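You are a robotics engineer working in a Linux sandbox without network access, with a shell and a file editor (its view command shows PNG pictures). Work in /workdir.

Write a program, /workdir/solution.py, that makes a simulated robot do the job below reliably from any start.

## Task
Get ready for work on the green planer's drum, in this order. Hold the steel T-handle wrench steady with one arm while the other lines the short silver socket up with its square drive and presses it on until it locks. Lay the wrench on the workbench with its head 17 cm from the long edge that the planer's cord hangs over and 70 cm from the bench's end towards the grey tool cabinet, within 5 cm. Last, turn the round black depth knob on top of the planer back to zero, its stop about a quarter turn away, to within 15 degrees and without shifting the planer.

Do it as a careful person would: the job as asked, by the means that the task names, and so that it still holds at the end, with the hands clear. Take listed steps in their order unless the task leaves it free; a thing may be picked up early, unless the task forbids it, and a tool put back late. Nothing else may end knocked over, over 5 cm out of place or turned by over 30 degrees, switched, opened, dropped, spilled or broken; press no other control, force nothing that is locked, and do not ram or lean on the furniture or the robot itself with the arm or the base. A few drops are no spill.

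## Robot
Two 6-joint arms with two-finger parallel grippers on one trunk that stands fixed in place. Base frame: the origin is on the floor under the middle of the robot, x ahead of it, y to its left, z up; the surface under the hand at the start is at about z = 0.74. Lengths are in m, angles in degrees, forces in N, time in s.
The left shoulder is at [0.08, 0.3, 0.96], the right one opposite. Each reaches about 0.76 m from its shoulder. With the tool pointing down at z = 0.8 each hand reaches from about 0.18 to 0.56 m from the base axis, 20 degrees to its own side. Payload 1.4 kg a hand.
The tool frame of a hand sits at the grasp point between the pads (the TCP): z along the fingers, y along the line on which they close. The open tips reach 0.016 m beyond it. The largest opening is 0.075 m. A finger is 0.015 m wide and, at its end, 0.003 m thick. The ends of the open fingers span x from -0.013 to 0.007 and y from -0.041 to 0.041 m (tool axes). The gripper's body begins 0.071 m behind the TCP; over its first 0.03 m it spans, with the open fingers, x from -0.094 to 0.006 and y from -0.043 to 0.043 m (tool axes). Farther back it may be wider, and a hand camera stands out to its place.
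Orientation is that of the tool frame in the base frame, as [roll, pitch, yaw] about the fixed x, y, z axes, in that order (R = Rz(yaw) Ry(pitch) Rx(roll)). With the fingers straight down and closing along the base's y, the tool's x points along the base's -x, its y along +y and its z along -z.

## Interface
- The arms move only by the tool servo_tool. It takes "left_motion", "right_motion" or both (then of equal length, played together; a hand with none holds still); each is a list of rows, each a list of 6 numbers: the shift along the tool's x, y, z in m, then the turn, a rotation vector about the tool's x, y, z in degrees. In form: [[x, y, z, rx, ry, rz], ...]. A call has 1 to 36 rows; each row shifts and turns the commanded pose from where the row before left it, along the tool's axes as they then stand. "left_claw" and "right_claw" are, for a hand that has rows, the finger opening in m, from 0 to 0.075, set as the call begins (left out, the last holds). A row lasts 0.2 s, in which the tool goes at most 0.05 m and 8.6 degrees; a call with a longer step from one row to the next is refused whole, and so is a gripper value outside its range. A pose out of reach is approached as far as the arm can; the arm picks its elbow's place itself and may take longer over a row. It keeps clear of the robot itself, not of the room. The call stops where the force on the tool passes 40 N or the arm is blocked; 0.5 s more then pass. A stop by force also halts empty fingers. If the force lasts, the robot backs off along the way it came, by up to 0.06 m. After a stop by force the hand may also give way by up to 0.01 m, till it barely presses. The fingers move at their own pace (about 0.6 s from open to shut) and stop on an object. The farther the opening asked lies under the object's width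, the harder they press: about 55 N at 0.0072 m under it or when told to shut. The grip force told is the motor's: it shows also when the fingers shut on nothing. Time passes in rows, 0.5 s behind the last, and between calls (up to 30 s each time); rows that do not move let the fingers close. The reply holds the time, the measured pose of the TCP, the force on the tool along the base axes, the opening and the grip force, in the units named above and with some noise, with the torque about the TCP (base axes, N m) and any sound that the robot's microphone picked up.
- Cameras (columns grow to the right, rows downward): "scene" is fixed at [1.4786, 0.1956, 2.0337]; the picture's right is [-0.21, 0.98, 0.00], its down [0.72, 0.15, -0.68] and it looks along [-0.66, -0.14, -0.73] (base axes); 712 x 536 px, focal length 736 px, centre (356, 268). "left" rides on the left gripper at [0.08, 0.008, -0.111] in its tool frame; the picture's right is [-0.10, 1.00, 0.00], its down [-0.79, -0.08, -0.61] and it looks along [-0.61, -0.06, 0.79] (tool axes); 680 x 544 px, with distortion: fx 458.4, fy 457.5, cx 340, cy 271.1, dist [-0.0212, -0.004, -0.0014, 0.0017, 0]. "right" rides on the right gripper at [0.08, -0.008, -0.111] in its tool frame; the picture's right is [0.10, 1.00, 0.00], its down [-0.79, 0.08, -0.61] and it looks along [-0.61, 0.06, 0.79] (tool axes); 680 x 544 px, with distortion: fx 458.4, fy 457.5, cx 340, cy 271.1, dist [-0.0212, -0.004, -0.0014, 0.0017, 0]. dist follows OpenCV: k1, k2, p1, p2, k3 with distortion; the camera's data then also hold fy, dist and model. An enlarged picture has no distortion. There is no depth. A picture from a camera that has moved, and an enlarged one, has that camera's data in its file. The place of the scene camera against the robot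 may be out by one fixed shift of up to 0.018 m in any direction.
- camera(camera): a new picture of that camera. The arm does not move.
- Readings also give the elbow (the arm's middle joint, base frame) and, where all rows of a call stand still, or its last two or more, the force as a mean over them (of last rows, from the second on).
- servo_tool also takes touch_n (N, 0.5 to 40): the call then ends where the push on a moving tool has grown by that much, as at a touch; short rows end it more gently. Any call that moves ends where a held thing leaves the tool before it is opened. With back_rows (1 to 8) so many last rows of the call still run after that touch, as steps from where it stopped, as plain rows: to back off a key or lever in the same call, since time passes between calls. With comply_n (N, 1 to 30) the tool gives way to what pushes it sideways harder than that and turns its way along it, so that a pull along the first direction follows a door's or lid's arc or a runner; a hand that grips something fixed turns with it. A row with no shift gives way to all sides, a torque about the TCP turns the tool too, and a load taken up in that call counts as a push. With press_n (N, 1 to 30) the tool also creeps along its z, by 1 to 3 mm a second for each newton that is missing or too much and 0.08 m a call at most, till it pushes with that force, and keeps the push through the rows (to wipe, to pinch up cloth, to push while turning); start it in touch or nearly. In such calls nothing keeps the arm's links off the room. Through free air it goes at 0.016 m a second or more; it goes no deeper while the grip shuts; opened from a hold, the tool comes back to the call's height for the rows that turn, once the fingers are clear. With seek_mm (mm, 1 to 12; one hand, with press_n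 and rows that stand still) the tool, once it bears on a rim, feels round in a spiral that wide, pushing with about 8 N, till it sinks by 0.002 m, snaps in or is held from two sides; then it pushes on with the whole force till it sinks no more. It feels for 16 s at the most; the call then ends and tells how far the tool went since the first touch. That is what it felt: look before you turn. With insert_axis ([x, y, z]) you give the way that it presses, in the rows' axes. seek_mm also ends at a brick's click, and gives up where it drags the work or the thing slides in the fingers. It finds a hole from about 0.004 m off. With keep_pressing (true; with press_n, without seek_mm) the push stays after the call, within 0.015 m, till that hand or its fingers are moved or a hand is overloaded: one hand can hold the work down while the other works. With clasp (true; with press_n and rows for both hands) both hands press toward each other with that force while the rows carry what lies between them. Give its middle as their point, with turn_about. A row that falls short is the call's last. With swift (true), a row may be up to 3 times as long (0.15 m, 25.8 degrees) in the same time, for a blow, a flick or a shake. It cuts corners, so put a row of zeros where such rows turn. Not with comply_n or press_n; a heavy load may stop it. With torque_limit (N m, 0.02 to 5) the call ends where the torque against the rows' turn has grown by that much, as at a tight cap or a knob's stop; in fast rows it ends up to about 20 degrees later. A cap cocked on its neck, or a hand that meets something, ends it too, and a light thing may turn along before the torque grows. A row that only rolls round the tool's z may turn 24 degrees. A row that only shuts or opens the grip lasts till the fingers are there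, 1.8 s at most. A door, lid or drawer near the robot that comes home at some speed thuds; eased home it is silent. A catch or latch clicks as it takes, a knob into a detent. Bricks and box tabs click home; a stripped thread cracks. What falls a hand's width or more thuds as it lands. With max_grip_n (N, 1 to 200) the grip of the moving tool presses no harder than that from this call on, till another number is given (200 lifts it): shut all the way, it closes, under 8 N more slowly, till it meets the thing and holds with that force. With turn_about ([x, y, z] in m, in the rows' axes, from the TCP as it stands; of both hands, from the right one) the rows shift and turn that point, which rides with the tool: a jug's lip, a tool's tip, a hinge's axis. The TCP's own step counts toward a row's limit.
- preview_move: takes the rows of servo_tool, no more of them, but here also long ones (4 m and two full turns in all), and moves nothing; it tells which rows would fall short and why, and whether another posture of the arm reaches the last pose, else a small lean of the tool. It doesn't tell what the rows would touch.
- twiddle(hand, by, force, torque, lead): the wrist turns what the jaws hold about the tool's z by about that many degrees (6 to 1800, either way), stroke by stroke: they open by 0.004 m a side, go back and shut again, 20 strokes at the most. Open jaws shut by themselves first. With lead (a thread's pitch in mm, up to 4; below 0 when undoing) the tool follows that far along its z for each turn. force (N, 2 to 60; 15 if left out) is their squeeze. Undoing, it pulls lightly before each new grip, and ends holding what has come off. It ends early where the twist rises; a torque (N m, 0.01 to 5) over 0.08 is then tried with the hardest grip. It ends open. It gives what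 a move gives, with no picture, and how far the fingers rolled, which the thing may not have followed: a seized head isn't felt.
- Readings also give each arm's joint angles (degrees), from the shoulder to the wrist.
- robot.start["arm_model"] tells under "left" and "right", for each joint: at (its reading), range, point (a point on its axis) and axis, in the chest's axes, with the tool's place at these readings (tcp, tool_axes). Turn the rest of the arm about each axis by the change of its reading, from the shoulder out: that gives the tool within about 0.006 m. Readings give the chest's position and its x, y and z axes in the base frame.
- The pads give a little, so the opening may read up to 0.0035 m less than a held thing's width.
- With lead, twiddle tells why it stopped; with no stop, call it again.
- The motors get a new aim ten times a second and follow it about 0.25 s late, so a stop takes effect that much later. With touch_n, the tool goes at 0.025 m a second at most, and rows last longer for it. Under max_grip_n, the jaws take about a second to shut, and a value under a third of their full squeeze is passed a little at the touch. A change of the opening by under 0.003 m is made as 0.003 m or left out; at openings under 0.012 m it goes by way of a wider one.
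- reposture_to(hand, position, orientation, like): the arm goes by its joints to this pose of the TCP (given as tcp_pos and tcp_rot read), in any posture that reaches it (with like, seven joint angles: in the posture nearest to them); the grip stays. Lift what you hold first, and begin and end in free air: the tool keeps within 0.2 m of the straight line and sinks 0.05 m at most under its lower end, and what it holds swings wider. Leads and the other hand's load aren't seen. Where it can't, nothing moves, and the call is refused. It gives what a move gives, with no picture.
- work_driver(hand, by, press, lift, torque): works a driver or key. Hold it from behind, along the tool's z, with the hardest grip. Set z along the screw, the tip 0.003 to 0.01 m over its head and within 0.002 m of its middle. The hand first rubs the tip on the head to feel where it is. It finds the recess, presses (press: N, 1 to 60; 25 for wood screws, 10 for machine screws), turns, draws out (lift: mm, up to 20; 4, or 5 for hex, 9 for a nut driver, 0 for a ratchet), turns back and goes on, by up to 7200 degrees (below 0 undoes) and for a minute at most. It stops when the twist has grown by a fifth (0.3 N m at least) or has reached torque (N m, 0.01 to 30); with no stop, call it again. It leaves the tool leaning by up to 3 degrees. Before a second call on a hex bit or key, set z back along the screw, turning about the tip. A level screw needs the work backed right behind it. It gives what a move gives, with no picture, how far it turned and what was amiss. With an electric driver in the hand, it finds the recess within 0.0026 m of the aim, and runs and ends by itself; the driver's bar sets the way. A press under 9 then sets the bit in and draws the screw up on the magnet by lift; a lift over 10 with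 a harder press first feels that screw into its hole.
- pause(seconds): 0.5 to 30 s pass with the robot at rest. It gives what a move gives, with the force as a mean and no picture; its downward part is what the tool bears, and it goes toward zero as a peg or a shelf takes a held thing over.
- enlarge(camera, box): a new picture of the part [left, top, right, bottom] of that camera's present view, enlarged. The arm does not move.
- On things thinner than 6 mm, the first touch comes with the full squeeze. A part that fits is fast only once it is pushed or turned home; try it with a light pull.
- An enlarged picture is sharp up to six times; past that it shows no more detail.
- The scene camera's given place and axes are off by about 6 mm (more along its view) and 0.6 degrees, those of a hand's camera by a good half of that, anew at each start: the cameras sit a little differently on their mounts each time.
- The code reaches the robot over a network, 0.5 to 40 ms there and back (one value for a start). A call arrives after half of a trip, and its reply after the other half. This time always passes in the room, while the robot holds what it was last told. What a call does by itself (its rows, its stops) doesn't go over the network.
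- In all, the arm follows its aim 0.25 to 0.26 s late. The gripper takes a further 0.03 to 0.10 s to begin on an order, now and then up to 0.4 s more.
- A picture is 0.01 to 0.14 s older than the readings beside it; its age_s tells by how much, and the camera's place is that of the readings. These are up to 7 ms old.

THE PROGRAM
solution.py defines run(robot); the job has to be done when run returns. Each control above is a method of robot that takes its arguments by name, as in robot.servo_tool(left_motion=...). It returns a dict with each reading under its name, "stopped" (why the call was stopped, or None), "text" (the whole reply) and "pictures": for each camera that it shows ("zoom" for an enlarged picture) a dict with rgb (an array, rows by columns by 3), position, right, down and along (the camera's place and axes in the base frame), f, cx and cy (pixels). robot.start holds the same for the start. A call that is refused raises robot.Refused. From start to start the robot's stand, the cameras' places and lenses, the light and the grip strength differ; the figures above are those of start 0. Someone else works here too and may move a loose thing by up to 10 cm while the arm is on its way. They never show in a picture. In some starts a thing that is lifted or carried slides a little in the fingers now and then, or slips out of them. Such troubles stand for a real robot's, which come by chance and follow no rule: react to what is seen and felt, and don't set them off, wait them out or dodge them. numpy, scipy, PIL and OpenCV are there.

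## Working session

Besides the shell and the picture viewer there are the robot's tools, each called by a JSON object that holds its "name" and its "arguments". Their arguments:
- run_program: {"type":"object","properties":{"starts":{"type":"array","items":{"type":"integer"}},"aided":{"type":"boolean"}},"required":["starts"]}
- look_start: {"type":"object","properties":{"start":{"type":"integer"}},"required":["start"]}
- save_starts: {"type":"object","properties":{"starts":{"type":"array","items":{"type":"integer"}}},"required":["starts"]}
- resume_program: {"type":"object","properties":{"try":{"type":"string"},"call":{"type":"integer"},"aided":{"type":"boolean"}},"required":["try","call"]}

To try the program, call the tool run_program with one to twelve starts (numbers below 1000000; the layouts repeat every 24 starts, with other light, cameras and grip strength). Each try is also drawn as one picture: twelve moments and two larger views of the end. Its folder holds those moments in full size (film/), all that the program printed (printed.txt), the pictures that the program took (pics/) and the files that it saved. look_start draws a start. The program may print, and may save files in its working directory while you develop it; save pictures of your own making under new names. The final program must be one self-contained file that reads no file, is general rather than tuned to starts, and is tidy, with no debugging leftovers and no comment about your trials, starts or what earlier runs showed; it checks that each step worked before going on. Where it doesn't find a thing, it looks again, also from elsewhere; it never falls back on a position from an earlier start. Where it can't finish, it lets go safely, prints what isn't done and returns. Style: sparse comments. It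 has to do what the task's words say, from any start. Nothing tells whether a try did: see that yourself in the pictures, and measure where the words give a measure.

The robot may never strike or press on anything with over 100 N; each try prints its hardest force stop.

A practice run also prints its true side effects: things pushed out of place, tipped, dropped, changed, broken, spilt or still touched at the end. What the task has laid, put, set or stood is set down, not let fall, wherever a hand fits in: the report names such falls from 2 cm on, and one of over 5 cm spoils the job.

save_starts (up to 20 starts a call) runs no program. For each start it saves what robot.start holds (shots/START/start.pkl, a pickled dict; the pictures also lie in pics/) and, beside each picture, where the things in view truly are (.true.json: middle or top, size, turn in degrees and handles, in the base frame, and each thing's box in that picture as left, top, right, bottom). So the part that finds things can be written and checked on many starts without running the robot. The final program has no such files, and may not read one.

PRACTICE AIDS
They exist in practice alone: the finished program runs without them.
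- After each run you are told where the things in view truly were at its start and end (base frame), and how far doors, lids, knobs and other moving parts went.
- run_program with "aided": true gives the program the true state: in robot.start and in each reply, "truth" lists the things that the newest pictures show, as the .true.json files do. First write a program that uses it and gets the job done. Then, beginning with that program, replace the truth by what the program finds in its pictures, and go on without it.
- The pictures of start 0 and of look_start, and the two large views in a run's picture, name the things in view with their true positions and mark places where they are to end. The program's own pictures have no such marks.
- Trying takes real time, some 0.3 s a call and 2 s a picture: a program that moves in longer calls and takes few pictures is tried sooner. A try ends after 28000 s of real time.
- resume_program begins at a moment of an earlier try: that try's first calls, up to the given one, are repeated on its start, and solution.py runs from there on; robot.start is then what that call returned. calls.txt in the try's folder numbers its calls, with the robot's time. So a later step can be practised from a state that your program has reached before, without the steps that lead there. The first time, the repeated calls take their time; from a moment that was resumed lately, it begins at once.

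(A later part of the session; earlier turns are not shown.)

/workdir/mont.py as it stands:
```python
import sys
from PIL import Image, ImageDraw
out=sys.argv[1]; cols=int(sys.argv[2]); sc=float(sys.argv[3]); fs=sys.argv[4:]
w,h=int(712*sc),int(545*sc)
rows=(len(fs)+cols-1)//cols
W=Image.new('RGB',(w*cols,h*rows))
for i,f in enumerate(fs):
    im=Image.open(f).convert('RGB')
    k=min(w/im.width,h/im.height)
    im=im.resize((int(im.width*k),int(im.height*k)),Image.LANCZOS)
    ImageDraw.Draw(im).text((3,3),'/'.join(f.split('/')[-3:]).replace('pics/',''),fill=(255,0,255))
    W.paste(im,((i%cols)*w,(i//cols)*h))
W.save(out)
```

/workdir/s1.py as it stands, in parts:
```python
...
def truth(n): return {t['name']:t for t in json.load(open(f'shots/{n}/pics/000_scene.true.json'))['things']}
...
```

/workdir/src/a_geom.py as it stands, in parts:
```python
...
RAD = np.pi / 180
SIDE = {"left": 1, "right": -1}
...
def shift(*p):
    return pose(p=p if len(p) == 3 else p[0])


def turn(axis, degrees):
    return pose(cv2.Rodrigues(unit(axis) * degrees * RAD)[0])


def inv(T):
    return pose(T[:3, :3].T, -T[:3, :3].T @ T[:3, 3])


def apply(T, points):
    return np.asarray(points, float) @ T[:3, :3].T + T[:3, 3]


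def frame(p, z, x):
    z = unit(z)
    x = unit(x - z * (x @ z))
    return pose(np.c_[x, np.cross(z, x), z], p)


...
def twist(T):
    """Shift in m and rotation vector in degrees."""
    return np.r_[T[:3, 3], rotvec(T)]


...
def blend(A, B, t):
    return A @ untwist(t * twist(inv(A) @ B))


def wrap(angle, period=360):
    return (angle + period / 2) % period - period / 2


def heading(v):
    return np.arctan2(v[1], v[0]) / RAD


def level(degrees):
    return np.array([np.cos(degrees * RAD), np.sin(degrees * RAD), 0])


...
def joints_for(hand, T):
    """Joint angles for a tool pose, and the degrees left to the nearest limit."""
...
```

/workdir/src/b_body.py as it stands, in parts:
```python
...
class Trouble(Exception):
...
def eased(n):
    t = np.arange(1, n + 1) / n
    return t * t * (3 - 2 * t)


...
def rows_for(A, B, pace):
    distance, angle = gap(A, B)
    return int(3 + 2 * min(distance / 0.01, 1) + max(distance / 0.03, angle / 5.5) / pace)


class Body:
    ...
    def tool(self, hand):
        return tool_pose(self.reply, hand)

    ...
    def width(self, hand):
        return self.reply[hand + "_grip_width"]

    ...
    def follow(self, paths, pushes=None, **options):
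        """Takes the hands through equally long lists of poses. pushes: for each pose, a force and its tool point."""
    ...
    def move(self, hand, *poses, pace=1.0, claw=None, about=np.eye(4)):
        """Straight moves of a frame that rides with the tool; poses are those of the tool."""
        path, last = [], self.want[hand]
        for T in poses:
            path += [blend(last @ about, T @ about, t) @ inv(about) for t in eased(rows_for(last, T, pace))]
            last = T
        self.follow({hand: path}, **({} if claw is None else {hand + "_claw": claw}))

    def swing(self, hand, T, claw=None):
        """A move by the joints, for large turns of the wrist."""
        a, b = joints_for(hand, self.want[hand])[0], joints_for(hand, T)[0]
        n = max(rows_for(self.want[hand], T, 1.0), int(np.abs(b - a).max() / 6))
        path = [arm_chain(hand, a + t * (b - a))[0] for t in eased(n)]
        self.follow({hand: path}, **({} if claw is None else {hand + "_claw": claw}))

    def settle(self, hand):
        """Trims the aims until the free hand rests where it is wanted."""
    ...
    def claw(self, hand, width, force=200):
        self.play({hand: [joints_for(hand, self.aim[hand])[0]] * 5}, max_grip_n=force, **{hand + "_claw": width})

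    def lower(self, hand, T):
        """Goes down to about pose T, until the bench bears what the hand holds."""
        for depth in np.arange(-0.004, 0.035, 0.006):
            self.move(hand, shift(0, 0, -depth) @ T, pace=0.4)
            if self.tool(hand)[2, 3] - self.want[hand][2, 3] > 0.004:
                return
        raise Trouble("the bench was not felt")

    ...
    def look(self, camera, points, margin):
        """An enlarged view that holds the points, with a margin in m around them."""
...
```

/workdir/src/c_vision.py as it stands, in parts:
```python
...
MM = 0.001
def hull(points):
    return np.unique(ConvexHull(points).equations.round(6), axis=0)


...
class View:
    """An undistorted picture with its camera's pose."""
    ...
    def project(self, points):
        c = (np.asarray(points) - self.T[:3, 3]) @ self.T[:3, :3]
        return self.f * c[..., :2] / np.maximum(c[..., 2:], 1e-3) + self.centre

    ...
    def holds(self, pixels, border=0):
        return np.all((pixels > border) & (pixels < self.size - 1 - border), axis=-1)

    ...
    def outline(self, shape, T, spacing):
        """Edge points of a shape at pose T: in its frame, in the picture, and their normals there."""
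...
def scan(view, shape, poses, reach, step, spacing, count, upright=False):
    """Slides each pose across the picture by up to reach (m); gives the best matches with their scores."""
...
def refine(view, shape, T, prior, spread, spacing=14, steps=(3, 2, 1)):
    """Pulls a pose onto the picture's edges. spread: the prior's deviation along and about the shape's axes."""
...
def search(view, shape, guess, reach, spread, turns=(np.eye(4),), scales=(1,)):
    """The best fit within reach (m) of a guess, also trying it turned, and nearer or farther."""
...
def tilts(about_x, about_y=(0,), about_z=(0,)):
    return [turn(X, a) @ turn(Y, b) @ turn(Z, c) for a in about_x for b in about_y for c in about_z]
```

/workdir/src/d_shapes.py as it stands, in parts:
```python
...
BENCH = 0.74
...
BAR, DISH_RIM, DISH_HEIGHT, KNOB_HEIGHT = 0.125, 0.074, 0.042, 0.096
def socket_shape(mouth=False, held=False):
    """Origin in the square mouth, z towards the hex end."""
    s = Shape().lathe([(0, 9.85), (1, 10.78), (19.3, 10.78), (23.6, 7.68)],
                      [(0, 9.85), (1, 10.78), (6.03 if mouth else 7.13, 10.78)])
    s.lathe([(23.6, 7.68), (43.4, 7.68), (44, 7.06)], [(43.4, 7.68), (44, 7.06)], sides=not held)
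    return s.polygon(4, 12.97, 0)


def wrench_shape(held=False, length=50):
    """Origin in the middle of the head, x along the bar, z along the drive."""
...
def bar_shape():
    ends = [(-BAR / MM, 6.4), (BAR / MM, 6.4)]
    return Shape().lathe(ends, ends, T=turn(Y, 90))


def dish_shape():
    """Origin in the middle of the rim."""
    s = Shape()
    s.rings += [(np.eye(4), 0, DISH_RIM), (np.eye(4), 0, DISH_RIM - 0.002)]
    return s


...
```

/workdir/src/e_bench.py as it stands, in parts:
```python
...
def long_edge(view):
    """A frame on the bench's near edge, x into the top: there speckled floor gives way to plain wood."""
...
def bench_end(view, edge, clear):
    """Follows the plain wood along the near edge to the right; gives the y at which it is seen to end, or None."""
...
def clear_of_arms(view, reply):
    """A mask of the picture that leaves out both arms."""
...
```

View /workdir/view/a.png

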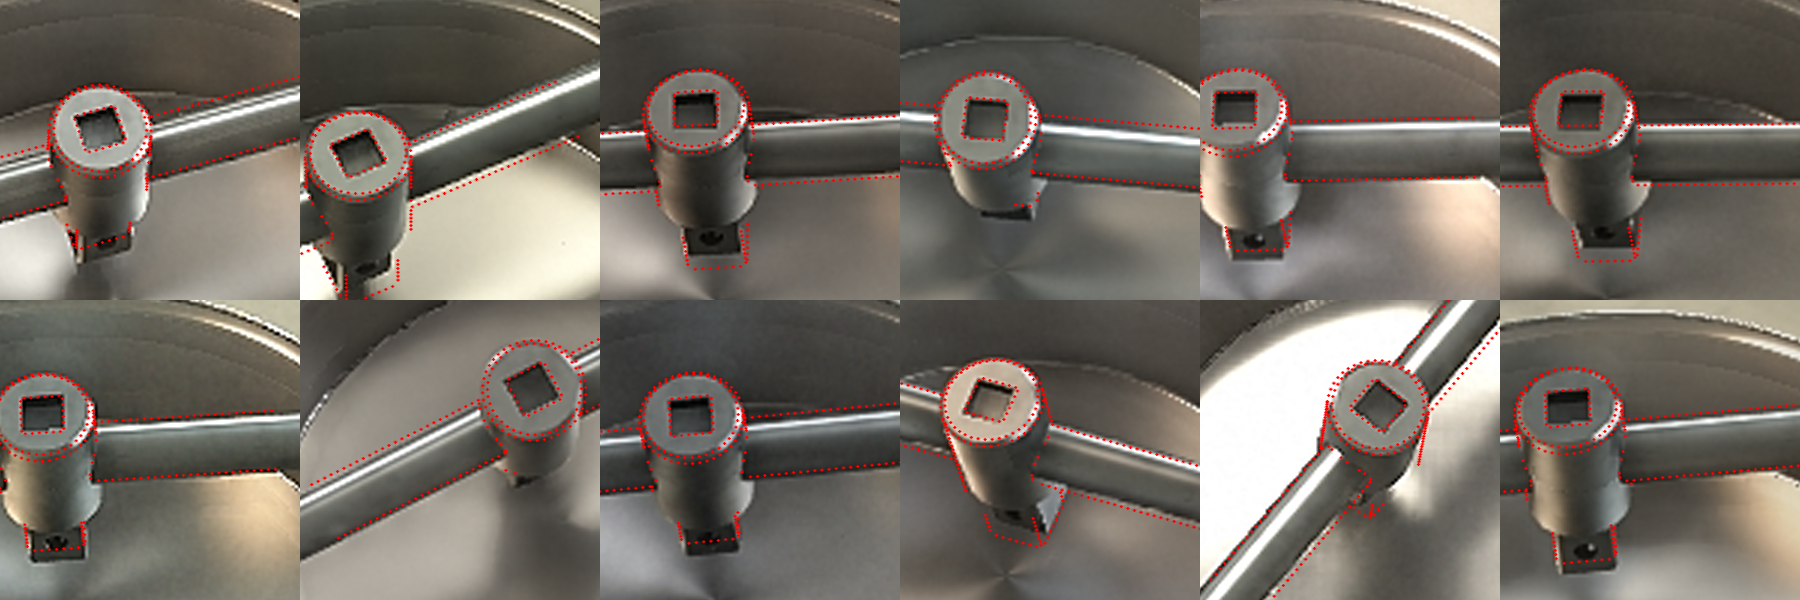

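```bash
cd /workdir; cat > k5.py <<'E'
exec(open('dev.py').read())
PAD=shift(-.003,0,.007)
def gs(s): return PAD@turn(Y,s)@turn(X,180)@shift(0,0,-.039)
GW=PAD@turn(Y,15)@shift(0,0,-.001)
def sp(h,T):
    q,s=joints_for(h,T); return '%3d(%3d)'%(s,q[4])
for p in [(.39,.036),(.39,.086),(.34,.086)]:
    print(p,'R',[ (az,sp('right',shift(*p,.74)@turn(Z,az+180)@inv(gs(20)))) for az in (20,30,45,60,75)])
    print('   L',[ (az,sp('left',shift(*p,.74)@turn(Z,az+180)@inv(gs(40))),sp('left',shift(*p,.74)@turn(Z,az+180)@inv(gs(40))@shift(0,0,-.065))) for az in (-75,-60,-45,-30,-15)])
for p in [(.47,.02,.95),(.47,.0,.95),(.45,.02,.95),(.5,.02,.95),(.47,.02,.99),(.47,.04,.95),(.47,.02,.92)]:
  for az in (80,88,95):
    W=frame(p,level(az),level(az+90))
    out=[]
    for r in range(-60,61,15):
        m=min(joints_for('left',W@shift(0,0,.03)@turn(level(c),12)@turn(Z,r+90)@inv(gs(40)))[1] for c in (45,135,225,315))
        T=W@shift(0,0,.03)@turn(Z,r+90)@inv(gs(40))
        out.append('%3d/%s'%(m,sp('left',T)))
    print(p,az,'R',sp('right',W@inv(GW)),' '.join(out))
T=W@shift(0,0,.03)@turn(Z,90)@inv(gs(40)); print(T)
E
python k5.py
```

```text
(0.39, 0.036) R [(20, ' 58(  8)'), (30, ' 59(  5)'), (45, ' 60(  0)'), (60, ' 59( -5)'), (75, ' 57(-10)')]
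   L [(-75, ' 53( 26)', ' 50( 28)'), (-60, ' 48( 16)', ' 42( 18)'), (-45, ' 46(  5)', ' 39(  5)'), (-30, ' 46( -6)', ' 39( -7)'), (-15, ' 49(-18)', ' 43(-20)')]
(0.39, 0.086) R [(20, ' 50( 10)'), (30, ' 52(  6)'), (45, ' 53(  1)'), (60, ' 53( -3)'), (75, ' 51( -8)')]
   L [(-75, ' 48( 30)', ' 46( 32)'), (-60, ' 42( 20)', ' 38( 23)'), (-45, ' 39(  9)', ' 33( 11)'), (-30, ' 38( -2)', ' 31( -2)'), (-15, ' 40(-14)', ' 34(-16)')]
(0.34, 0.086) R [(20, ' 54( 11)'), (30, ' 57(  8)'), (45, ' 59(  3)'), (60, ' 59( -2)'), (75, ' 57( -7)')]
   L [(-75, ' 36( 28)', ' 35( 31)'), (-60, ' 31( 18)', ' 27( 20)'), (-45, ' 28(  6)', ' 23(  7)'), (-30, ' 28( -6)', ' 23( -7)'), (-15, ' 31(-17)', ' 27(-20)')]
(0.47, 0.02, 0.95) 80 R  17(-43)  12/ 30( 53)  12/ 31( 52)  13/ 32( 51)  16/ 32( 50)  -4/ 17( 49) -49/ -6( 49) -89/-45( 48) -122/-81( 48) -148/-110( 47)
(0.47, 0.02, 0.95) 88 R  20(-53)   8/ 23( 44)   4/ 22( 45)   2/ 20( 46)   2/ 20( 48)   4/ 20( 49)  -7/ 13( 51) -47/ -8( 52) -85/-39( 53) -115/-73( 53)
(0.47, 0.02, 0.95) 95 R  23(-61)   5/ 18( 36)   0/ 14( 38)  -5/ 11( 41)  -7/  9( 44)  -8/  8( 48)  -6/  9( 51) -12/  8( 54) -49/-13( 57) -83/-36( 58)
(0.47, 0.0, 0.95) 80 R  16(-46)  11/ 28( 50)   9/ 28( 50)   9/ 28( 50)  11/ 28( 50)  -1/ 20( 49) -47/ -3( 49) -89/-43( 49) -123/-81( 49) -151/-112( 49)
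(0.47, 0.0, 0.95) 88 R  19(-55)   7/ 21( 41)   2/ 19( 43)   0/ 17( 45)  -1/ 16( 47)   0/ 16( 49)  -6/ 16( 51) -45/ -6( 53) -85/-38( 54) -116/-73( 55)
(0.47, 0.0, 0.95) 95 R  22(-63)   4/ 16( 33)  -2/ 12( 35)  -7/  8( 39) -11/  5( 43) -12/  4( 47) -12/  4( 51) -12/  6( 55) -47/ -9( 58) -84/-34( 60)
(0.45, 0.02, 0.95) 80 R  14(-42)  12/ 30( 52)  11/ 31( 52)  12/ 32( 51)  15/ 32( 50)   2/ 21( 49) -26/  0( 49) -69/-23( 48) -102/-62( 48) -129/-91( 47)
(0.45, 0.02, 0.95) 88 R  17(-52)   7/ 23( 44)   4/ 21( 45)   2/ 20( 46)   2/ 19( 48)   3/ 19( 49)  -1/ 17( 51) -26/ -3( 52) -65/-24( 53) -95/-53( 53)
(0.45, 0.02, 0.95) 95 R  20(-60)   4/ 18( 35)  -1/ 14( 38)  -5/ 11( 41)  -8/  9( 44)  -9/  8( 48)  -7/  8( 51)  -8/ 10( 54) -30/ -7( 57) -63/-28( 59)
(0.5, 0.02, 0.95) 80 R  21(-45)  12/ 31( 53)  12/ 32( 52)  14/ 33( 51)  10/ 33( 50) -31/  9( 49) -78/-31( 49) -118/-74( 48) -152/-110( 47) -178/-140( 47)
(0.5, 0.02, 0.95) 88 R  25(-54)   8/ 24( 45)   5/ 22( 46)   3/ 21( 47)   3/ 20( 48)   5/ 20( 49) -33/  5( 50) -76/-29( 51) -114/-69( 52) -145/-103( 53)
(0.5, 0.02, 0.95) 95 R  25(-62)   5/ 18( 37)   0/ 15( 39)  -4/ 12( 42)  -7/ 10( 45)  -7/  9( 48)  -5/  9( 51) -38/  0( 54) -78/-26( 56) -113/-66( 58)
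(0.47, 0.02, 0.99) 80 R  24(-43)  12/ 30( 53)  12/ 31( 52)  13/ 32( 51)  10/ 31( 50) -22/  9( 49) -62/-16( 49) -100/-59( 48) -131/-93( 48) -155/-120( 47)
(0.47, 0.02, 0.99) 88 R  27(-53)   8/ 23( 44)   4/ 22( 45)   2/ 20( 46)   2/ 20( 48)   4/ 20( 49) -21/  5( 51) -61/-18( 52) -95/-54( 53) -122/-84( 53)
(0.47, 0.02, 0.99) 95 R  26(-61)   5/ 18( 36)   0/ 14( 38)  -5/ 11( 41)  -7/  9( 44)  -8/  8( 48)  -6/  9( 51) -24/  0( 54) -60/-21( 57) -91/-45( 58)
(0.47, 0.04, 0.95) 80 R  18(-41)  14/ 32( 55)  15/ 33( 54)  17/ 35( 52)  16/ 36( 51)  -8/ 14( 49) -51/ -8( 48) -89/-46( 47) -121/-81( 46) -146/-110( 45)
(0.47, 0.04, 0.95) 88 R  21(-50)   9/ 25( 47)   6/ 25( 48)   6/ 24( 48)   6/ 24( 49)   9/ 24( 49) -10/  9( 50) -49/-11( 51) -85/-41( 51) -114/-74( 51)
(0.47, 0.04, 0.95) 95 R  25(-58)   6/ 20( 39)   1/ 17( 41)  -2/ 14( 43)  -4/ 13( 46)  -3/ 13( 49)  -2/ 13( 51) -16/  4( 53) -50/-16( 55) -83/-38( 56)
(0.47, 0.02, 0.92) 80 R  12(-43)  12/ 30( 53)  12/ 31( 52)  13/ 32( 51)  16/ 32( 50)   1/ 23( 49) -41/  0( 49) -82/-35( 48) -117/-73( 48) -145/-105( 47)
(0.47, 0.02, 0.92) 88 R  15(-53)   8/ 23( 44)   4/ 22( 45)   2/ 20( 46)   2/ 20( 48)   4/ 20( 49)  -1/ 18( 51) -39/ -3( 52) -79/-28( 53) -111/-67( 53)
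(0.47, 0.02, 0.92) 95 R  19(-61)   5/ 18( 36)   0/ 14( 38)  -5/ 11( 41)  -7/  9( 44)  -8/  8( 48)  -6/  9( 51)  -8/ 10( 54) -42/ -7( 57) -79/-30( 58)
[[ 0.06 -1.    0.07  0.46]
 [-0.64 -0.09 -0.76  0.09]
 [ 0.77 -0.   -0.64  0.93]
 [ 0.    0.    0.    1.  ]]
```

```bash
cd /workdir; cat > src/f_job.py <<'E'


# ---------------------------------------------------------------- the job

PAD = shift(-0.003, 0, 0.007)
FINGER = np.array([(6, 0, 16), (6, 3, 16), (-10, 0, 16), (-10, 3, 16), (7, 0, -70), (7, 25, -70), (-55, 0, -70), (-55, 20, -70)]) * MM
WRENCH_GRIP = PAD @ turn(Y, 15) @ shift(0, 0, -0.001)
WEIGHT = 4.0
GOAL = (0.17, 0.70)


def socket_grip(slant):
    return PAD @ turn(Y, slant) @ turn(X, 180) @ shift(0, 0, -0.039)


def bar_pose(place, yaw, roll):
    return shift(place) @ turn(Z, yaw) @ turn(X, roll)


def bar_angles(W):
    yaw = heading(W[:3, 0])
    return yaw, np.arctan2(-W[:3, 2] @ level(yaw + 90), W[2, 2]) / RAD % 360


def bench_grid(z, pitch):
    return [np.array([x, y, z]) for x in np.arange(0.2 + pitch / 2, 0.8, pitch) for y in np.arange(-0.65 + pitch / 2, 0.65, pitch)]


def shown_grid(view, z, pitch):
    grid = np.array(bench_grid(z, pitch))
    return grid[view.holds(view.project(grid), -pitch / 2 * view.f / np.linalg.norm(grid[0] - view.T[:3, 3]))]


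class Job(Body):
    def __init__(self, robot):
        super().__init__(robot)
        self.held = {}
        self.offsets = []

    def thing(self, hand):
        return self.tool(hand) @ self.held[hand]

    def scene(self):
        return View(self.robot.camera(camera="scene")["pictures"]["scene"])

    def tiles(self, hints, margin=0.18):
        """Enlarged scene views around the hints, then all over the bench, without repeats."""
        views = []
        for p in list(hints) + bench_grid(BENCH, 0.25):
            if self.views["scene"].holds(self.views["scene"].project(p)) and not any(v.holds(v.project(p), 90) for v in views):
                views.append(self.look("scene", [p], margin))
                yield views[-1]

    def find_socket(self, hints=()):
        shape = socket_shape()
        if not hints:
            view = self.scene()
            hints = [T[:3, 3] for _, T in scan(view, shape, map(shift, shown_grid(view, BENCH, 0.15)), 0.085, 1, 2, 4, True)]
        for view in self.tiles(hints):
            score, T = scan(view, shape, map(shift, shown_grid(view, BENCH, 0.15)), 0.085, 1, 3, 1, True)[0]
            self.note("find socket", score, T[:3, 3])
            if score > 0.36:
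                return T[:3, 3]
        raise Trouble("the socket was not found")

    def find_wrench(self, hints=()):
        z = BENCH + DISH_HEIGHT
        if not hints:
            view = self.scene()
            hints = [T[:3, 3] for _, T in scan(view, dish_shape(), map(shift, shown_grid(view, z, 0.15)), 0.085, 1, 4, 3, True)]
        for view in self.tiles(hints):
            poses = [bar_pose(p, yaw, 0) for p in shown_grid(view, z + 0.006, 0.2) for yaw in range(90, 270, 2)]
            for bar, B in scan(view, bar_shape(), poses, 0.11, 2, 6, 3, True):
                B = refine(view, bar_shape(), B, B, [0.01, 0.004, 0.002, 0.01, 0.5, 2], 6, (2, 1)).T
                head, W = scan(view, wrench_shape(length=14), [B @ turn(X, a) for a in range(0, 360, 10)], 0.03, 1, 3, 1, True)[0]
                self.note("find wrench", bar, head, W[:3, 3], bar_angles(W))
                if bar > 0.3 and head > 0.42:
                    return W
        raise Trouble("the wrench was not found")

    def close_view(self, hand, points, margin):
        view = self.look(hand, points, margin)
        for h in SIDE:
            for side in (1, -1):
                view.covers.append(hull(apply(self.tool(h), (FINGER + self.width(h) / 2 * Y) * [1, side, 1])))
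        return view

    def spot(self, hand, shape, guess, reach, least, tilt=5, turns=(np.eye(4),), roll=0.01):
        """Where a thing lies as the hand's camera sees it."""
        view = self.close_view(hand, apply(guess, [(0, 0, 0.02)]), reach + 0.03)
        depth = min(reach, 0.02) / np.linalg.norm(guess[:3, 3] - view.T[:3, 3])
        fit = search(view, shape, guess, reach, [0.008] * 3 + [tilt, tilt, roll], turns, (1 - depth, 1, 1 + depth))
        self.note("spot", hand, fit.score, tw(inv(guess) @ fit.T), view=view, fits=[(shape, fit.T)])
        if fit.score < least:
            raise Trouble("the hand's camera does not see what it is to take")
        return fit.T

    def take_socket(self, hand, place, azimuth, slant):
        grip, shape = socket_grip(slant), socket_shape()
        S = shift(place) @ turn(Z, azimuth + 180)
        self.swing(hand, S @ inv(grip) @ shift(0, 0, -0.065), claw=0.045)
        for reach, back in ((0.05, 0.012), (0.01, 0)):
            S = self.spot(hand, shape, S, reach, 0.4, turns=tilts((-4, 4), (-4, 4)) if back else tilts((0,)))
            S = frame(S[:3, 3], S[:3, 2], level(azimuth + 180))
            T = S @ inv(grip)
            self.move(hand, *([T @ shift(0, 0, -0.045)] if back else []), T @ shift(0, 0, -back))
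            self.settle(hand)
        self.claw(hand, 0)
        self.note("socket width", self.width(hand), tw(inv(self.want[hand]) @ self.tool(hand)))
        if not 0.012 < self.width(hand) < 0.017:
            raise Trouble("the socket was missed")
        self.offsets.append(S[:3, 3] - place)
        self.held[hand] = grip
        self.move(hand, shift(0, 0, 0.08) @ self.want[hand])

    def stand_socket(self, hand, place, azimuth):
        T = shift(place) @ turn(Z, azimuth + 180) @ inv(self.held[hand])
        self.swing(hand, shift(0, 0, 0.09) @ T)
        self.move(hand, shift(0, 0, 0.02) @ T)
        self.settle(hand)
        self.lower(hand, T)
        self.note("stood", self.thing(hand)[:3, 3], self.want[hand][2, 3] - self.tool(hand)[2, 3])
        self.move(hand, shift(0, 0, self.tool(hand)[2, 3] - self.want[hand][2, 3] - 0.001) @ self.want[hand])
        self.claw(hand, 0.045)
        del self.held[hand]
        self.move(hand, shift(0, 0, 0.03) @ self.want[hand] @ shift(0, 0, -0.06))

    def take_wrench(self, W):
        place, shape = W[:3, 3], wrench_shape()
        self.swing("right", shift(place) @ turn(Z, 35) @ shift(-place) @ W @ inv(WRENCH_GRIP) @ shift(0, 0, -0.085), claw=0.05)
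        for reach, back in ((0.05, 0.015), (0.012, 0)):
            W = self.spot("right", shape, W, reach, 0.35, 6, tilts((-7, 0, 7), (0,), (-4, 0, 4)) if back else tilts((0,), (0,), (-3, 0, 3)), 4)
            T = W @ inv(WRENCH_GRIP)
            self.move("right", *([T @ shift(0, 0, -0.06)] if back else []), T @ shift(0, 0, -back))
            self.settle("right")
        self.claw("right", 0)
        self.note("wrench width", self.width("right"), tw(inv(self.want["right"]) @ self.tool("right")))
        if not 0.018 < self.width("right") < 0.024:
            raise Trouble("the wrench was missed")
        self.offsets.append(W[:3, 3] - place)
        self.held["right"] = WRENCH_GRIP
        self.load["right"] = (WEIGHT, WRENCH_GRIP[:3, 3])
        self.move("right", shift(0, 0, 0.11) @ self.want["right"], pace=0.7)

    def carry_wrench(self, hand, place, yaw, roll):
        """Keeps the sliding bar level on the way."""
        W = self.want[hand] @ self.held[hand]
        start, end = np.r_[W[:3, 3], bar_angles(W)], np.r_[place, yaw, roll]
        end[3] = start[3] + wrap(end[3] - start[3])
        lean = inv(bar_pose(start[:3], *start[3:])) @ W
        steps = [(start + t * (end - start), t) for t in eased(rows_for(W, bar_pose(place, yaw, roll), 0.7))]
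        path = [bar_pose(s[:3], *s[3:]) @ blend(lean, np.eye(4), t) @ inv(self.held[hand]) for s, t in steps]
        self.note("carry margin", min(joints_for(hand, T)[1] for T in path))
        self.follow({hand: path})

    def get_socket(self):
        self.edge = long_edge(self.views["scene"])[1]
        station = np.r_[apply(self.edge, [0.16, 0.05, 0])[:2], BENCH]
        place = self.find_socket()
        self.swing("left", shift(-0.05, 0.12, 0.04) @ self.home["left"])
        self.take_socket("right", place, 0, 20)
        self.stand_socket("right", station, 60)
        view = self.scene()
        self.end = bench_end(view, self.edge, clear_of_arms(view, self.reply))
        self.note("bench", self.edge[:3, 3], heading(self.edge[:3, 0]), self.end)
        self.swing("right", shift(0, 0, 0.04) @ self.home["right"])
        self.take_socket("left", self.find_socket([station]), -55, 40)

    def get_wrench(self):
        self.swing("left", shift(0, 0, 0.08) @ self.home["left"])
        self.take_wrench(self.find_wrench())
        self.carry_wrench("right", (0.46, 0.04, 0.93), 172, 90)
        self.settle("right")
        self.note("trim", self.trim["right"])
E
cat > src/dev_log.py <<'E'


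import pickle
np.set_printoptions(precision=3, suppress=True, linewidth=190)


def tw(T):
    return (twist(T) * [1e3, 1e3, 1e3, 1, 1, 1]).round(1)


class Logged:
    """Development wrapper: records every call."""
    def __init__(self, robot):
        self.r, self.Refused, self.start = robot, robot.Refused, robot.start
        self.log = [("start", {}, self.slim(robot.start))]
        self.truth = {}
        self.keep(robot.start)

    def keep(self, out):
        for t in out.get("truth") or []:
            self.truth[t["name"]] = t

    def slim(self, out):
        o = dict(out)
        o["pictures"] = {k: {a: b for a, b in p.items() if a != "rgb"} for k, p in out.get("pictures", {}).items()}
        return o

    def __getattr__(self, name):
        def call(**kw):
            out = getattr(self.r, name)(**kw)
            self.keep(out)
            self.log.append((name, kw, self.slim(out)))
            return out
        return call


NOTES, STATES, FITS = [], {}, []


def fmt(x):
    if isinstance(x, (float, np.floating)):
        return "%.4g" % x if abs(x) < 0.1 else "%.2f" % x
    if isinstance(x, tuple):
        return "(" + " ".join(map(fmt, x)) + ")"
    return str(x)


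def note(self, *what, view=None, fits=()):
    n = len(self.robot.log) - 1
    NOTES.append("%3d %5.1f " % (n, self.reply["time_s"]) + " ".join(map(fmt, what)))
    if view is not None:
        im = view.rgb.copy()
        for k, (shape, T) in enumerate(fits):
            for p in view.outline(shape, T, 7)[1]:
                cv2.circle(im, tuple((p * 8).round().clip(-1e6, 1e6).astype(int).tolist()), 8, [(255, 0, 0), (0, 255, 0), (0, 100, 255)][k % 3], -1, cv2.LINE_AA, 3)
        cv2.putText(im, "%d %s" % (n, what[0]), (4, 22), 0, 0.8, (255, 0, 255), 2)
        cv2.imwrite("fit_%03d_%d.jpg" % (n, len(NOTES)), im[..., ::-1])
        FITS.append((n, what[0], view.T, [T for _, T in fits], view.covers))


def checkpoint(self, name):
    state = {k: v for k, v in self.__dict__.items() if k != "robot"}
    for v in state["views"].values():
        v.blurred, v.maps = {}, {}
    state["views"] = {k: dict(v.__dict__, tones=None) for k, v in state["views"].items()}
    pickle.dump(state, open("state_%s.pkl" % name, "wb"))
    self.note("CHECKPOINT", name)


def save(job):
    pickle.dump(job.robot.log, open("log.pkl", "wb"))
    pickle.dump(FITS, open("fits.pkl", "wb"))
    open("notes.txt", "w").write("\n".join(NOTES) + "\n")


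Job.note, Job.checkpoint = note, checkpoint
E
cat > src/x_main.py <<'E'


def run(robot):
    job = Job(Logged(robot))
    try:
        job.get_socket()
        job.checkpoint("socket")
        job.get_wrench()
        job.checkpoint("wrench")
    except Trouble as e:
        print("TROUBLE", e)
    finally:
        save(job)
E
cat > mk.sh <<'E'
cd /workdir; cat src/a_geom.py src/b_body.py src/c_vision.py src/d_shapes.py src/e_bench.py src/f_job.py src/dev_log.py src/${1:-x_main}.py > solution.py; python -m py_compile solution.py
E
sh mk.sh
```

```text
(no output)
```

{"name": "run_program", "arguments": {"starts": [3,4], "aided": true}}

```text
start 3: the program ran to its end; ended at 89 s after 46 calls; force stops 0; side effects: t handle is still touched; socket is still touched; picture: runs/018_start3/film.png
truly, at the start (base frame, m): sliding t-handle middle [0.543, -0.157, 0.781], turned -45.0 degrees; workbench middle top [0.55, 0.03, 0.74], turned -90.0 degrees; planer depth knob middle [0.633, 0.222, 0.814], turned to 90.0 degrees (shut 0.0, open 240.0); ten millimetre socket middle [0.47, -0.3, 0.762], turned -90.0 degrees; try square middle [0.381, 0.384, 0.744], turned 48.0 degrees; t-handle bar middle [0.543, -0.154, 0.788], slid to -0.0 (shut 0.115, open -0.111); steel parts dish middle [0.55, -0.15, 0.761], turned -90.0 degrees; electric planer middle [0.624, 0.358, 0.813], turned -89.0 degrees; planer front shoe middle [0.633, 0.228, 0.744], slid to 0.0007 (shut 0.0, open 0.002); wax tin lid middle [0.55, -0.65, 0.767], turned -90.0 degrees; wax tin middle [0.55, -0.65, 0.755], turned -90.0 degrees; clamp bolt middle [0.698, 0.049, 0.745], turned -64.0 degrees
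truly, at the end (base frame, m): sliding t-handle middle [0.484, 0.027, 0.848], turned -7.0 degrees; workbench middle top [0.55, 0.03, 0.74], turned -90.0 degrees; planer depth knob middle [0.633, 0.222, 0.814], turned to 90.0 degrees (shut 0.0, open 240.0); t-handle bar middle [0.481, 0.021, 0.848], slid to 0.0 (shut 0.115, open -0.111); steel parts dish middle [0.55, -0.15, 0.761], turned -90.0 degrees; try square middle [0.382, 0.385, 0.744], turned 48.0 degrees; clamp bolt middle [0.698, 0.049, 0.745], turned -64.0 degrees; planer front shoe middle [0.633, 0.228, 0.744], slid to 0.0007 (shut 0.0, open 0.002); second clamp plate middle [0.632, 0.284, 0.785], turned 91.0 degrees; electric planer middle [0.624, 0.358, 0.813], turned -89.0 degrees; planer drum middle [0.632, 0.29, 0.765], turned to 1.8 degrees (shut 0.0, open 360.0)
truly, parts that move: planer depth knob turns from 0 (shut) to 240 (open) degrees: 90 at the start, 90 to 90 on the way, 90 at the end; t-handle bar slides from 115 (shut) to -111 (open) mm: -0 at the start, -0 to -0 on the way, 0 at the end; planer front shoe slides from 0 (shut) to 2 (open) mm: 0.7 at the start, 0.7 to 0.7 on the way, 0.7 at the end; planer drum turns from 0 (shut) to 360 (open) degrees: 1.8 at the start, 1.8 to 1.8 on the way, 1.8 at the end

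start 4: the program ran to its end; ended at 67 s after 37 calls; force stops 1, the hardest at 40 N; side effects: socket is still touched; picture: runs/018_start4/film.png
truly, at the start (base frame, m): sliding t-handle middle [0.543, -0.107, 0.781], turned -45.0 degrees; workbench middle top [0.55, 0.08, 0.74], turned -90.0 degrees; planer depth knob middle [0.631, 0.272, 0.814], turned to 90.0 degrees (shut 0.0, open 240.0); ten millimetre socket middle [0.47, -0.25, 0.762], turned -90.0 degrees; try square middle [0.381, 0.434, 0.744], turned 48.0 degrees; t-handle bar middle [0.543, -0.104, 0.788], slid to -0.0 (shut 0.115, open -0.111); planer front shoe middle [0.631, 0.278, 0.744], slid to 0.0007 (shut 0.0, open 0.002); electric planer middle [0.625, 0.409, 0.813], turned -90.0 degrees; steel parts dish middle [0.55, -0.1, 0.761], turned -90.0 degrees; wax tin lid middle [0.55, -0.6, 0.767], turned -90.0 degrees; wax tin middle [0.55, -0.6, 0.755], turned -90.0 degrees; clamp bolt middle [0.698, 0.099, 0.745], turned -64.0 degrees
truly, at the end (base frame, m): sliding t-handle middle [0.543, -0.107, 0.781], turned -45.0 degrees; workbench middle top [0.55, 0.08, 0.74], turned -90.0 degrees; planer depth knob middle [0.631, 0.272, 0.814], turned to 90.0 degrees (shut 0.0, open 240.0); t-handle bar middle [0.543, -0.104, 0.788], slid to -0.0 (shut 0.115, open -0.111); steel parts dish middle [0.55, -0.1, 0.761], turned -90.0 degrees; try square middle [0.381, 0.434, 0.744], turned 48.0 degrees; clamp bolt middle [0.698, 0.099, 0.745], turned -64.0 degrees; electric planer middle [0.625, 0.409, 0.813], turned -90.0 degrees; planer front shoe middle [0.631, 0.278, 0.744], slid to 0.0007 (shut 0.0, open 0.002); long nail middle [0.897, -0.1, 0.743], turned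 -90.0 degrees; long nail middle [0.897, -0.18, 0.743], turned -90.0 degrees
truly, parts that move: planer depth knob turns from 0 (shut) to 240 (open) degrees: 90 at the start, 90 to 90 on the way, 90 at the end; t-handle bar slides from 115 (shut) to -111 (open) mm: -0 at the start, -0 to -0 on the way, -0 at the end; planer front shoe slides from 0 (shut) to 2 (open) mm: 0.7 at the start, 0.7 to 0.7 on the way, 0.7 at the end
TROUBLE a move was stopped: stopped in row 2 (right hand): the force on the tool passed its limit at 40 N (the readings are from after the stop); the commanded pose is now the measured one
```

```bash
cd /workdir; for r in runs/018*; do ls $r | tr '\n' ' '; echo; cat $r/notes.txt; done; python mont.py view/a.png 4 0.7 runs/018_start3/fit*.jpg runs/018_start4/fit*.jpg
```

```text
calls.txt film film.png fit_005_2.jpg fit_007_3.jpg fit_023_8.jpg fit_025_9.jpg fit_034_13.jpg fit_038_14.jpg fits.pkl log.pkl notes.txt pics printed.txt solution.py state_socket.pkl state_wrench.pkl 
  2   0.0 find socket 0.49 [ 0.461 -0.309  0.74 ]
  5   5.9 spot right 0.56 [-12.   -3.    2.    1.6  -2.8   0. ]
  7   9.4 spot right 0.63 [ 0.2 -2.4  0.3 -0.3  4.4  0. ]
  9  13.4 socket width 0.0147 [ 0.2  0.5  0.7 -0.3 -0.1 -0.1]
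 15  27.4 stood [0.411 0.044 0.742] -0.004248
 19  33.2 bench [ 0.249 -0.004  0.74 ] -1.00 -0.73
 21  37.4 find socket 0.51 [0.407 0.029 0.74 ]
 23  41.9 spot left 0.49 [-0.5 -3.2  3.5  1.8 -5.4 -0. ]
 25  45.5 spot left 0.55 [-1.5  1.4 -0.6 -0.5  3.9 -0. ]
 28  50.8 socket width 0.0144 [ 0.2 -1.1  0.1  0.1  0.3 -0.1]
 29  53.1 CHECKPOINT socket
 32  57.3 find wrench 0.46 0.53 [ 0.536 -0.165  0.788] (133.89 200.00)
 34  62.5 spot right 0.53 [-0.7 15.4 -9.7 -5.4 -1.9 -0.7]
 38  70.2 spot right 0.51 [-0.5 -5.1  5.   0.6 -0.7  0.4]
 42  77.3 wrench width 0.0205 [ 14.5 -13.4  18.7   0.3   0.1  -0. ]
 43  78.9 carry margin -56.95
 46  89.1 trim [ 0.377  2.641 -3.055  4.895  2.146  0.257]
 46  89.1 CHECKPOINT wrench
calls.txt film film.png fit_005_2.jpg fit_007_3.jpg fit_025_8.jpg fit_027_9.jpg fit_036_13.jpg fits.pkl log.pkl notes.txt pics printed.txt solution.py state_socket.pkl 
  2   0.0 find socket 0.52 [ 0.488 -0.25   0.74 ]
  5   6.0 spot right 0.50 [18.5 -6.2  1.1 -1.3  1.5 -0. ]
  7   9.4 spot right 0.58 [ 0.4  1.5 -0.7  0.   0.4 -0. ]
 11  16.0 socket width 0.0146 [ 1.8 -0.   0.4  0.  -0.   0.3]
 17  30.1 stood [0.426 0.052 0.74 ] -0.008248
 21  35.9 bench [0.267 0.002 0.74 ] 0.50 -0.68
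 23  40.1 find socket 0.56 [0.45  0.048 0.74 ]
 25  44.6 spot left 0.51 [ 1.5 19.8  2.5 -0.2 -4.3  0. ]
 27  48.0 spot left 0.52 [-2.4  1.1 -1.3  1.2  3.1  0. ]
 30  53.5 socket width 0.0146 [-0.   0.5  0.7 -0.2 -0.2  0. ]
 31  55.8 CHECKPOINT socket
 34  59.9 find wrench 0.45 0.56 [ 0.563 -0.105  0.788] (135.48 190.00)
 36  65.4 spot right 0.47 [ 12.   16.9 -32.   -2.5  -0.9  -0. ]
```

View /workdir/view/a.png

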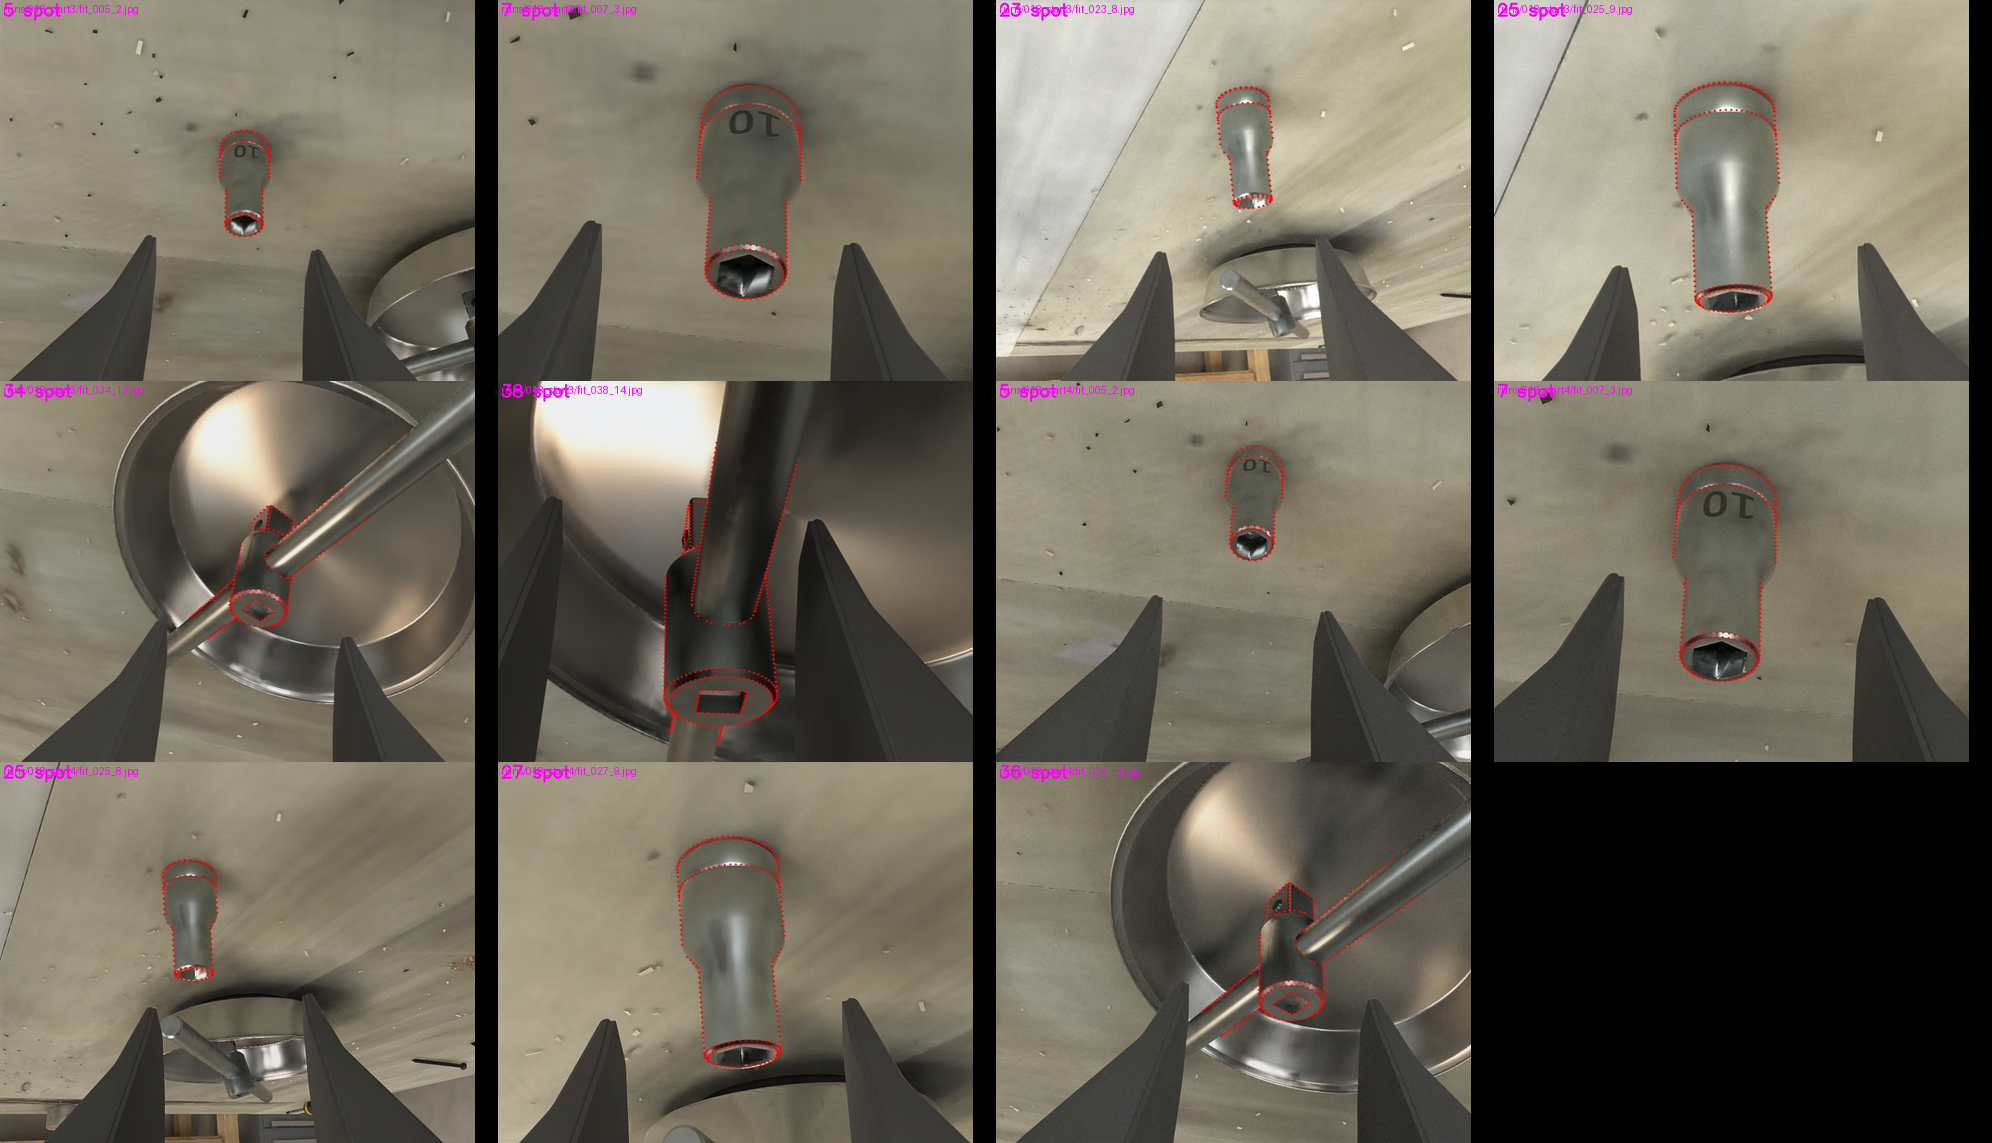

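```bash
cd /workdir; cat > k6.py <<'E'
exec(open('dev.py').read())
exec(open('src/f_job.py').read())
def reach(h,T):
    q,s=joints_for(h,T); return '%4d(e%3d)'%(s,q[2])
for p in [(.543,-.154,.788),(.543,-.104,.788),(.493,-.104,.788)]:
  for yaw in (135,):
    for roll in (195,185,180,170):
        W=bar_pose(p,yaw,roll)
        print(p,yaw,roll,[ (s,reach('right',W@inv(PAD@turn(Y,s))),reach('right',shift(0,0,.08)@W@inv(PAD@turn(Y,s)))) for s in (0,15,30,45)])
log=pickle.load(open('runs/018_start4/log.pkl','rb'))
for n,kw,o in log[-4:]:
    if 'right_motion' in kw: print((np.array(kw['right_motion'])*[1e3,1e3,1e3,1,1,1]).round(1)[:6]); print(o['text'][:900])
E
python k6.py; grep -n "GW\|slant\|wrench" runs/009_start0/solution.py | head -20
```

```text
(0.543, -0.154, 0.788) 135 195 [(0, ' -56(e 13)', ' -79(e 13)'), (15, ' -27(e 13)', ' -49(e 13)'), (30, '  10(e 30)', ' -17(e 13)'), (45, '  28(e 54)', '  14(e 43)')]
(0.543, -0.154, 0.788) 135 185 [(0, ' -18(e 13)', ' -38(e 13)'), (15, '  20(e 43)', '  -7(e 13)'), (30, '  35(e 61)', '  20(e 50)'), (45, '  44(e 73)', '  34(e 66)')]
(0.543, -0.154, 0.788) 135 180 [(0, '  10(e 30)', ' -18(e 13)'), (15, '  31(e 57)', '  15(e 43)'), (30, '  44(e 71)', '  30(e 61)'), (45, '  45(e 81)', '  43(e 74)')]
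(0.543, -0.154, 0.788) 135 170 [(0, '  35(e 59)', '  19(e 48)'), (15, '  50(e 76)', '  35(e 67)'), (30, '  54(e 87)', '  47(e 79)'), (45, '  49(e 94)', '  49(e 89)')]
(0.543, -0.104, 0.788) 135 195 [(0, ' -72(e 13)', ' -95(e 13)'), (15, ' -48(e 13)', ' -70(e 13)'), (30, ' -26(e 13)', ' -45(e 13)'), (45, '  -6(e 13)', ' -20(e 13)')]
(0.543, -0.104, 0.788) 135 185 [(0, ' -33(e 13)', ' -52(e 13)'), (15, '  -8(e 13)', ' -26(e 13)'), (30, '  24(e 45)', '   3(e 23)'), (45, '  35(e 57)', '  21(e 47)')]
(0.543, -0.104, 0.788) 135 180 [(0, ' -14(e 13)', ' -31(e 13)'), (15, '  23(e 44)', '  -7(e 13)'), (30, '  36(e 59)', '  20(e 46)'), (45, '  44(e 68)', '  31(e 59)')]
(0.543, -0.104, 0.788) 135 170 [(0, '  32(e 53)', '  15(e 38)'), (15, '  45(e 68)', '  30(e 58)'), (30, '  48(e 78)', '  41(e 70)'), (45, '  45(e 84)', '  45(e 78)')]
(0.493, -0.104, 0.788) 135 195 [(0, ' -27(e 13)', ' -51(e 13)'), (15, '  -1(e 23)', ' -30(e 13)'), (30, '  13(e 45)', '  -5(e 26)'), (45, '  21(e 56)', '   7(e 47)')]
(0.493, -0.104, 0.788) 135 185 [(0, '  14(e 45)', '  -5(e 22)'), (15, '  26(e 60)', '  10(e 47)'), (30, '  34(e 69)', '  20(e 59)'), (45, '  41(e 76)', '  27(e 68)')]
(0.493, -0.104, 0.788) 135 180 [(0, '  25(e 58)', '   9(e 45)'), (15, '  36(e 70)', '  21(e 60)'), (30, '  43(e 78)', '  29(e 70)'), (45, '  41(e 84)', '  35(e 77)')]
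(0.493, -0.104, 0.788) 135 170 [(0, '  43(e 77)', '  29(e 68)'), (15, '  49(e 87)', '  39(e 79)'), (30, '  45(e 94)', '  45(e 86)'), (45, '  41(e 97)', '  41(e 91)')]
[[ -6.2   4.3   3.8   0.4   0.6  -0.1]
 [-11.    6.8  -0.2   0.8  -0.3   0.4]
 [-16.   11.4   0.2   1.1  -0.6   0.6]
 [-18.5  16.1   1.2   1.4  -0.9   0.7]
 [-18.7  20.6   2.6   1.5  -1.2   0.9]
 [-16.6  24.3   3.9   1.4  -1.4   1. ]]
time_s: 65.4
left_tcp_pos: [0.3992, 0.2995, 0.9635]
left_tcp_rot: [179.9, 0.0, 179.6]
left_force: [0.7, 0.0, -0.6]
left_ft_torque: [-0.01, 0.0, -0.06]
left_grip_width: 0.0146
left_finger_force: 56.2
left_joint angles: [0.2, 24.9, 0.0, 77.8, 77.2, 90.1, -0.2]
left_elbow: [0.1909, 0.3, 1.199]
right_tcp_pos: [0.549, -0.08, 0.8706]
right_tcp_rot: [-174.5, 20.8, 171.7]
right_force: [-3.2, -2.4, -2.9]
right_ft_torque: [0.46, -0.84, 0.02]
right_grip_width: 0.0496
right_finger_force: 0.0
right_joint angles: [26.7, 69.6, 0.0, 20.2, 76.0, 106.3, 33.9]
right_elbow: [0.299, -0.18, 1.052]
right joints allow a turn about the tool's z of: [80.0, 0.0]
chest position: [-0.0, -0.0, 0.96]
chest axes: [[1.0, 0.0, 0.0], [0.0, 1.0, 0.0], [0.0, 0.0, 1.0]]
[[ 2.2  0.6  2.   0.5  0.3  0.7]
 [ 1.4  0.2  0.2  0.4  0.3  2.2]
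 [ 2.   0.2  0.3  0.7  0.4  3.2]
 [ 2.4  0.1  0.4  0.8  0.5  4. ]
 [ 2.5 -0.1  0.4  0.9  0.6  4.5]
 [ 2.4 -0.2  0.4  0.9  0.6  4.6]]
time_s: 66.8
left_tcp_pos: [0.3993, 0.2991, 0.9633]
left_tcp_rot: [179.9, 0.0, 179.5]
left_force: [0.6, -0.4, -0.3]
left_ft_torque: [0.0, 0.04, -0.04]
left_grip_width: 0.0146
left_finger_force: 56.1
left_joint angles: [0.3, 25.0, 0.0, 77.8, 77.2, 90.1, -0.3]
left_elbow: [0.191, 0.2988, 1.1989]
right_tcp_pos: [0.5367, -0.0861, 0.8371]
right_tcp_rot: [-171.5, 16.7, 172.4]
right_force: [9.0, 4.0, -0.6]
right_ft_torque: [0.04, -0.03, 0.0]
right_grip_width: 0.0496
right_finger_force: 0.1
right_joint angles: [26.7, 71.7, 0.0, 23.4, 75.8, 106.4, 34.3]
right_elbow: [0.3019, -0.1779, 1.0431]
right joints allow a turn about the tool's z of: [80.0, 0.0]
chest position: [-0.0, -0.0, 0.96]
chest axes: [[1.0, 0.0, 0.0], [0.0, 1.0, 0.0], [0.0, 0.0, 1.0]]
stops so far: 1, the hardest at 40 N
stopped in row 2 (right hand): the force on the tool passed its limit at 40 N (the readings are from after the st
528:def slant(p, az, phi):
```

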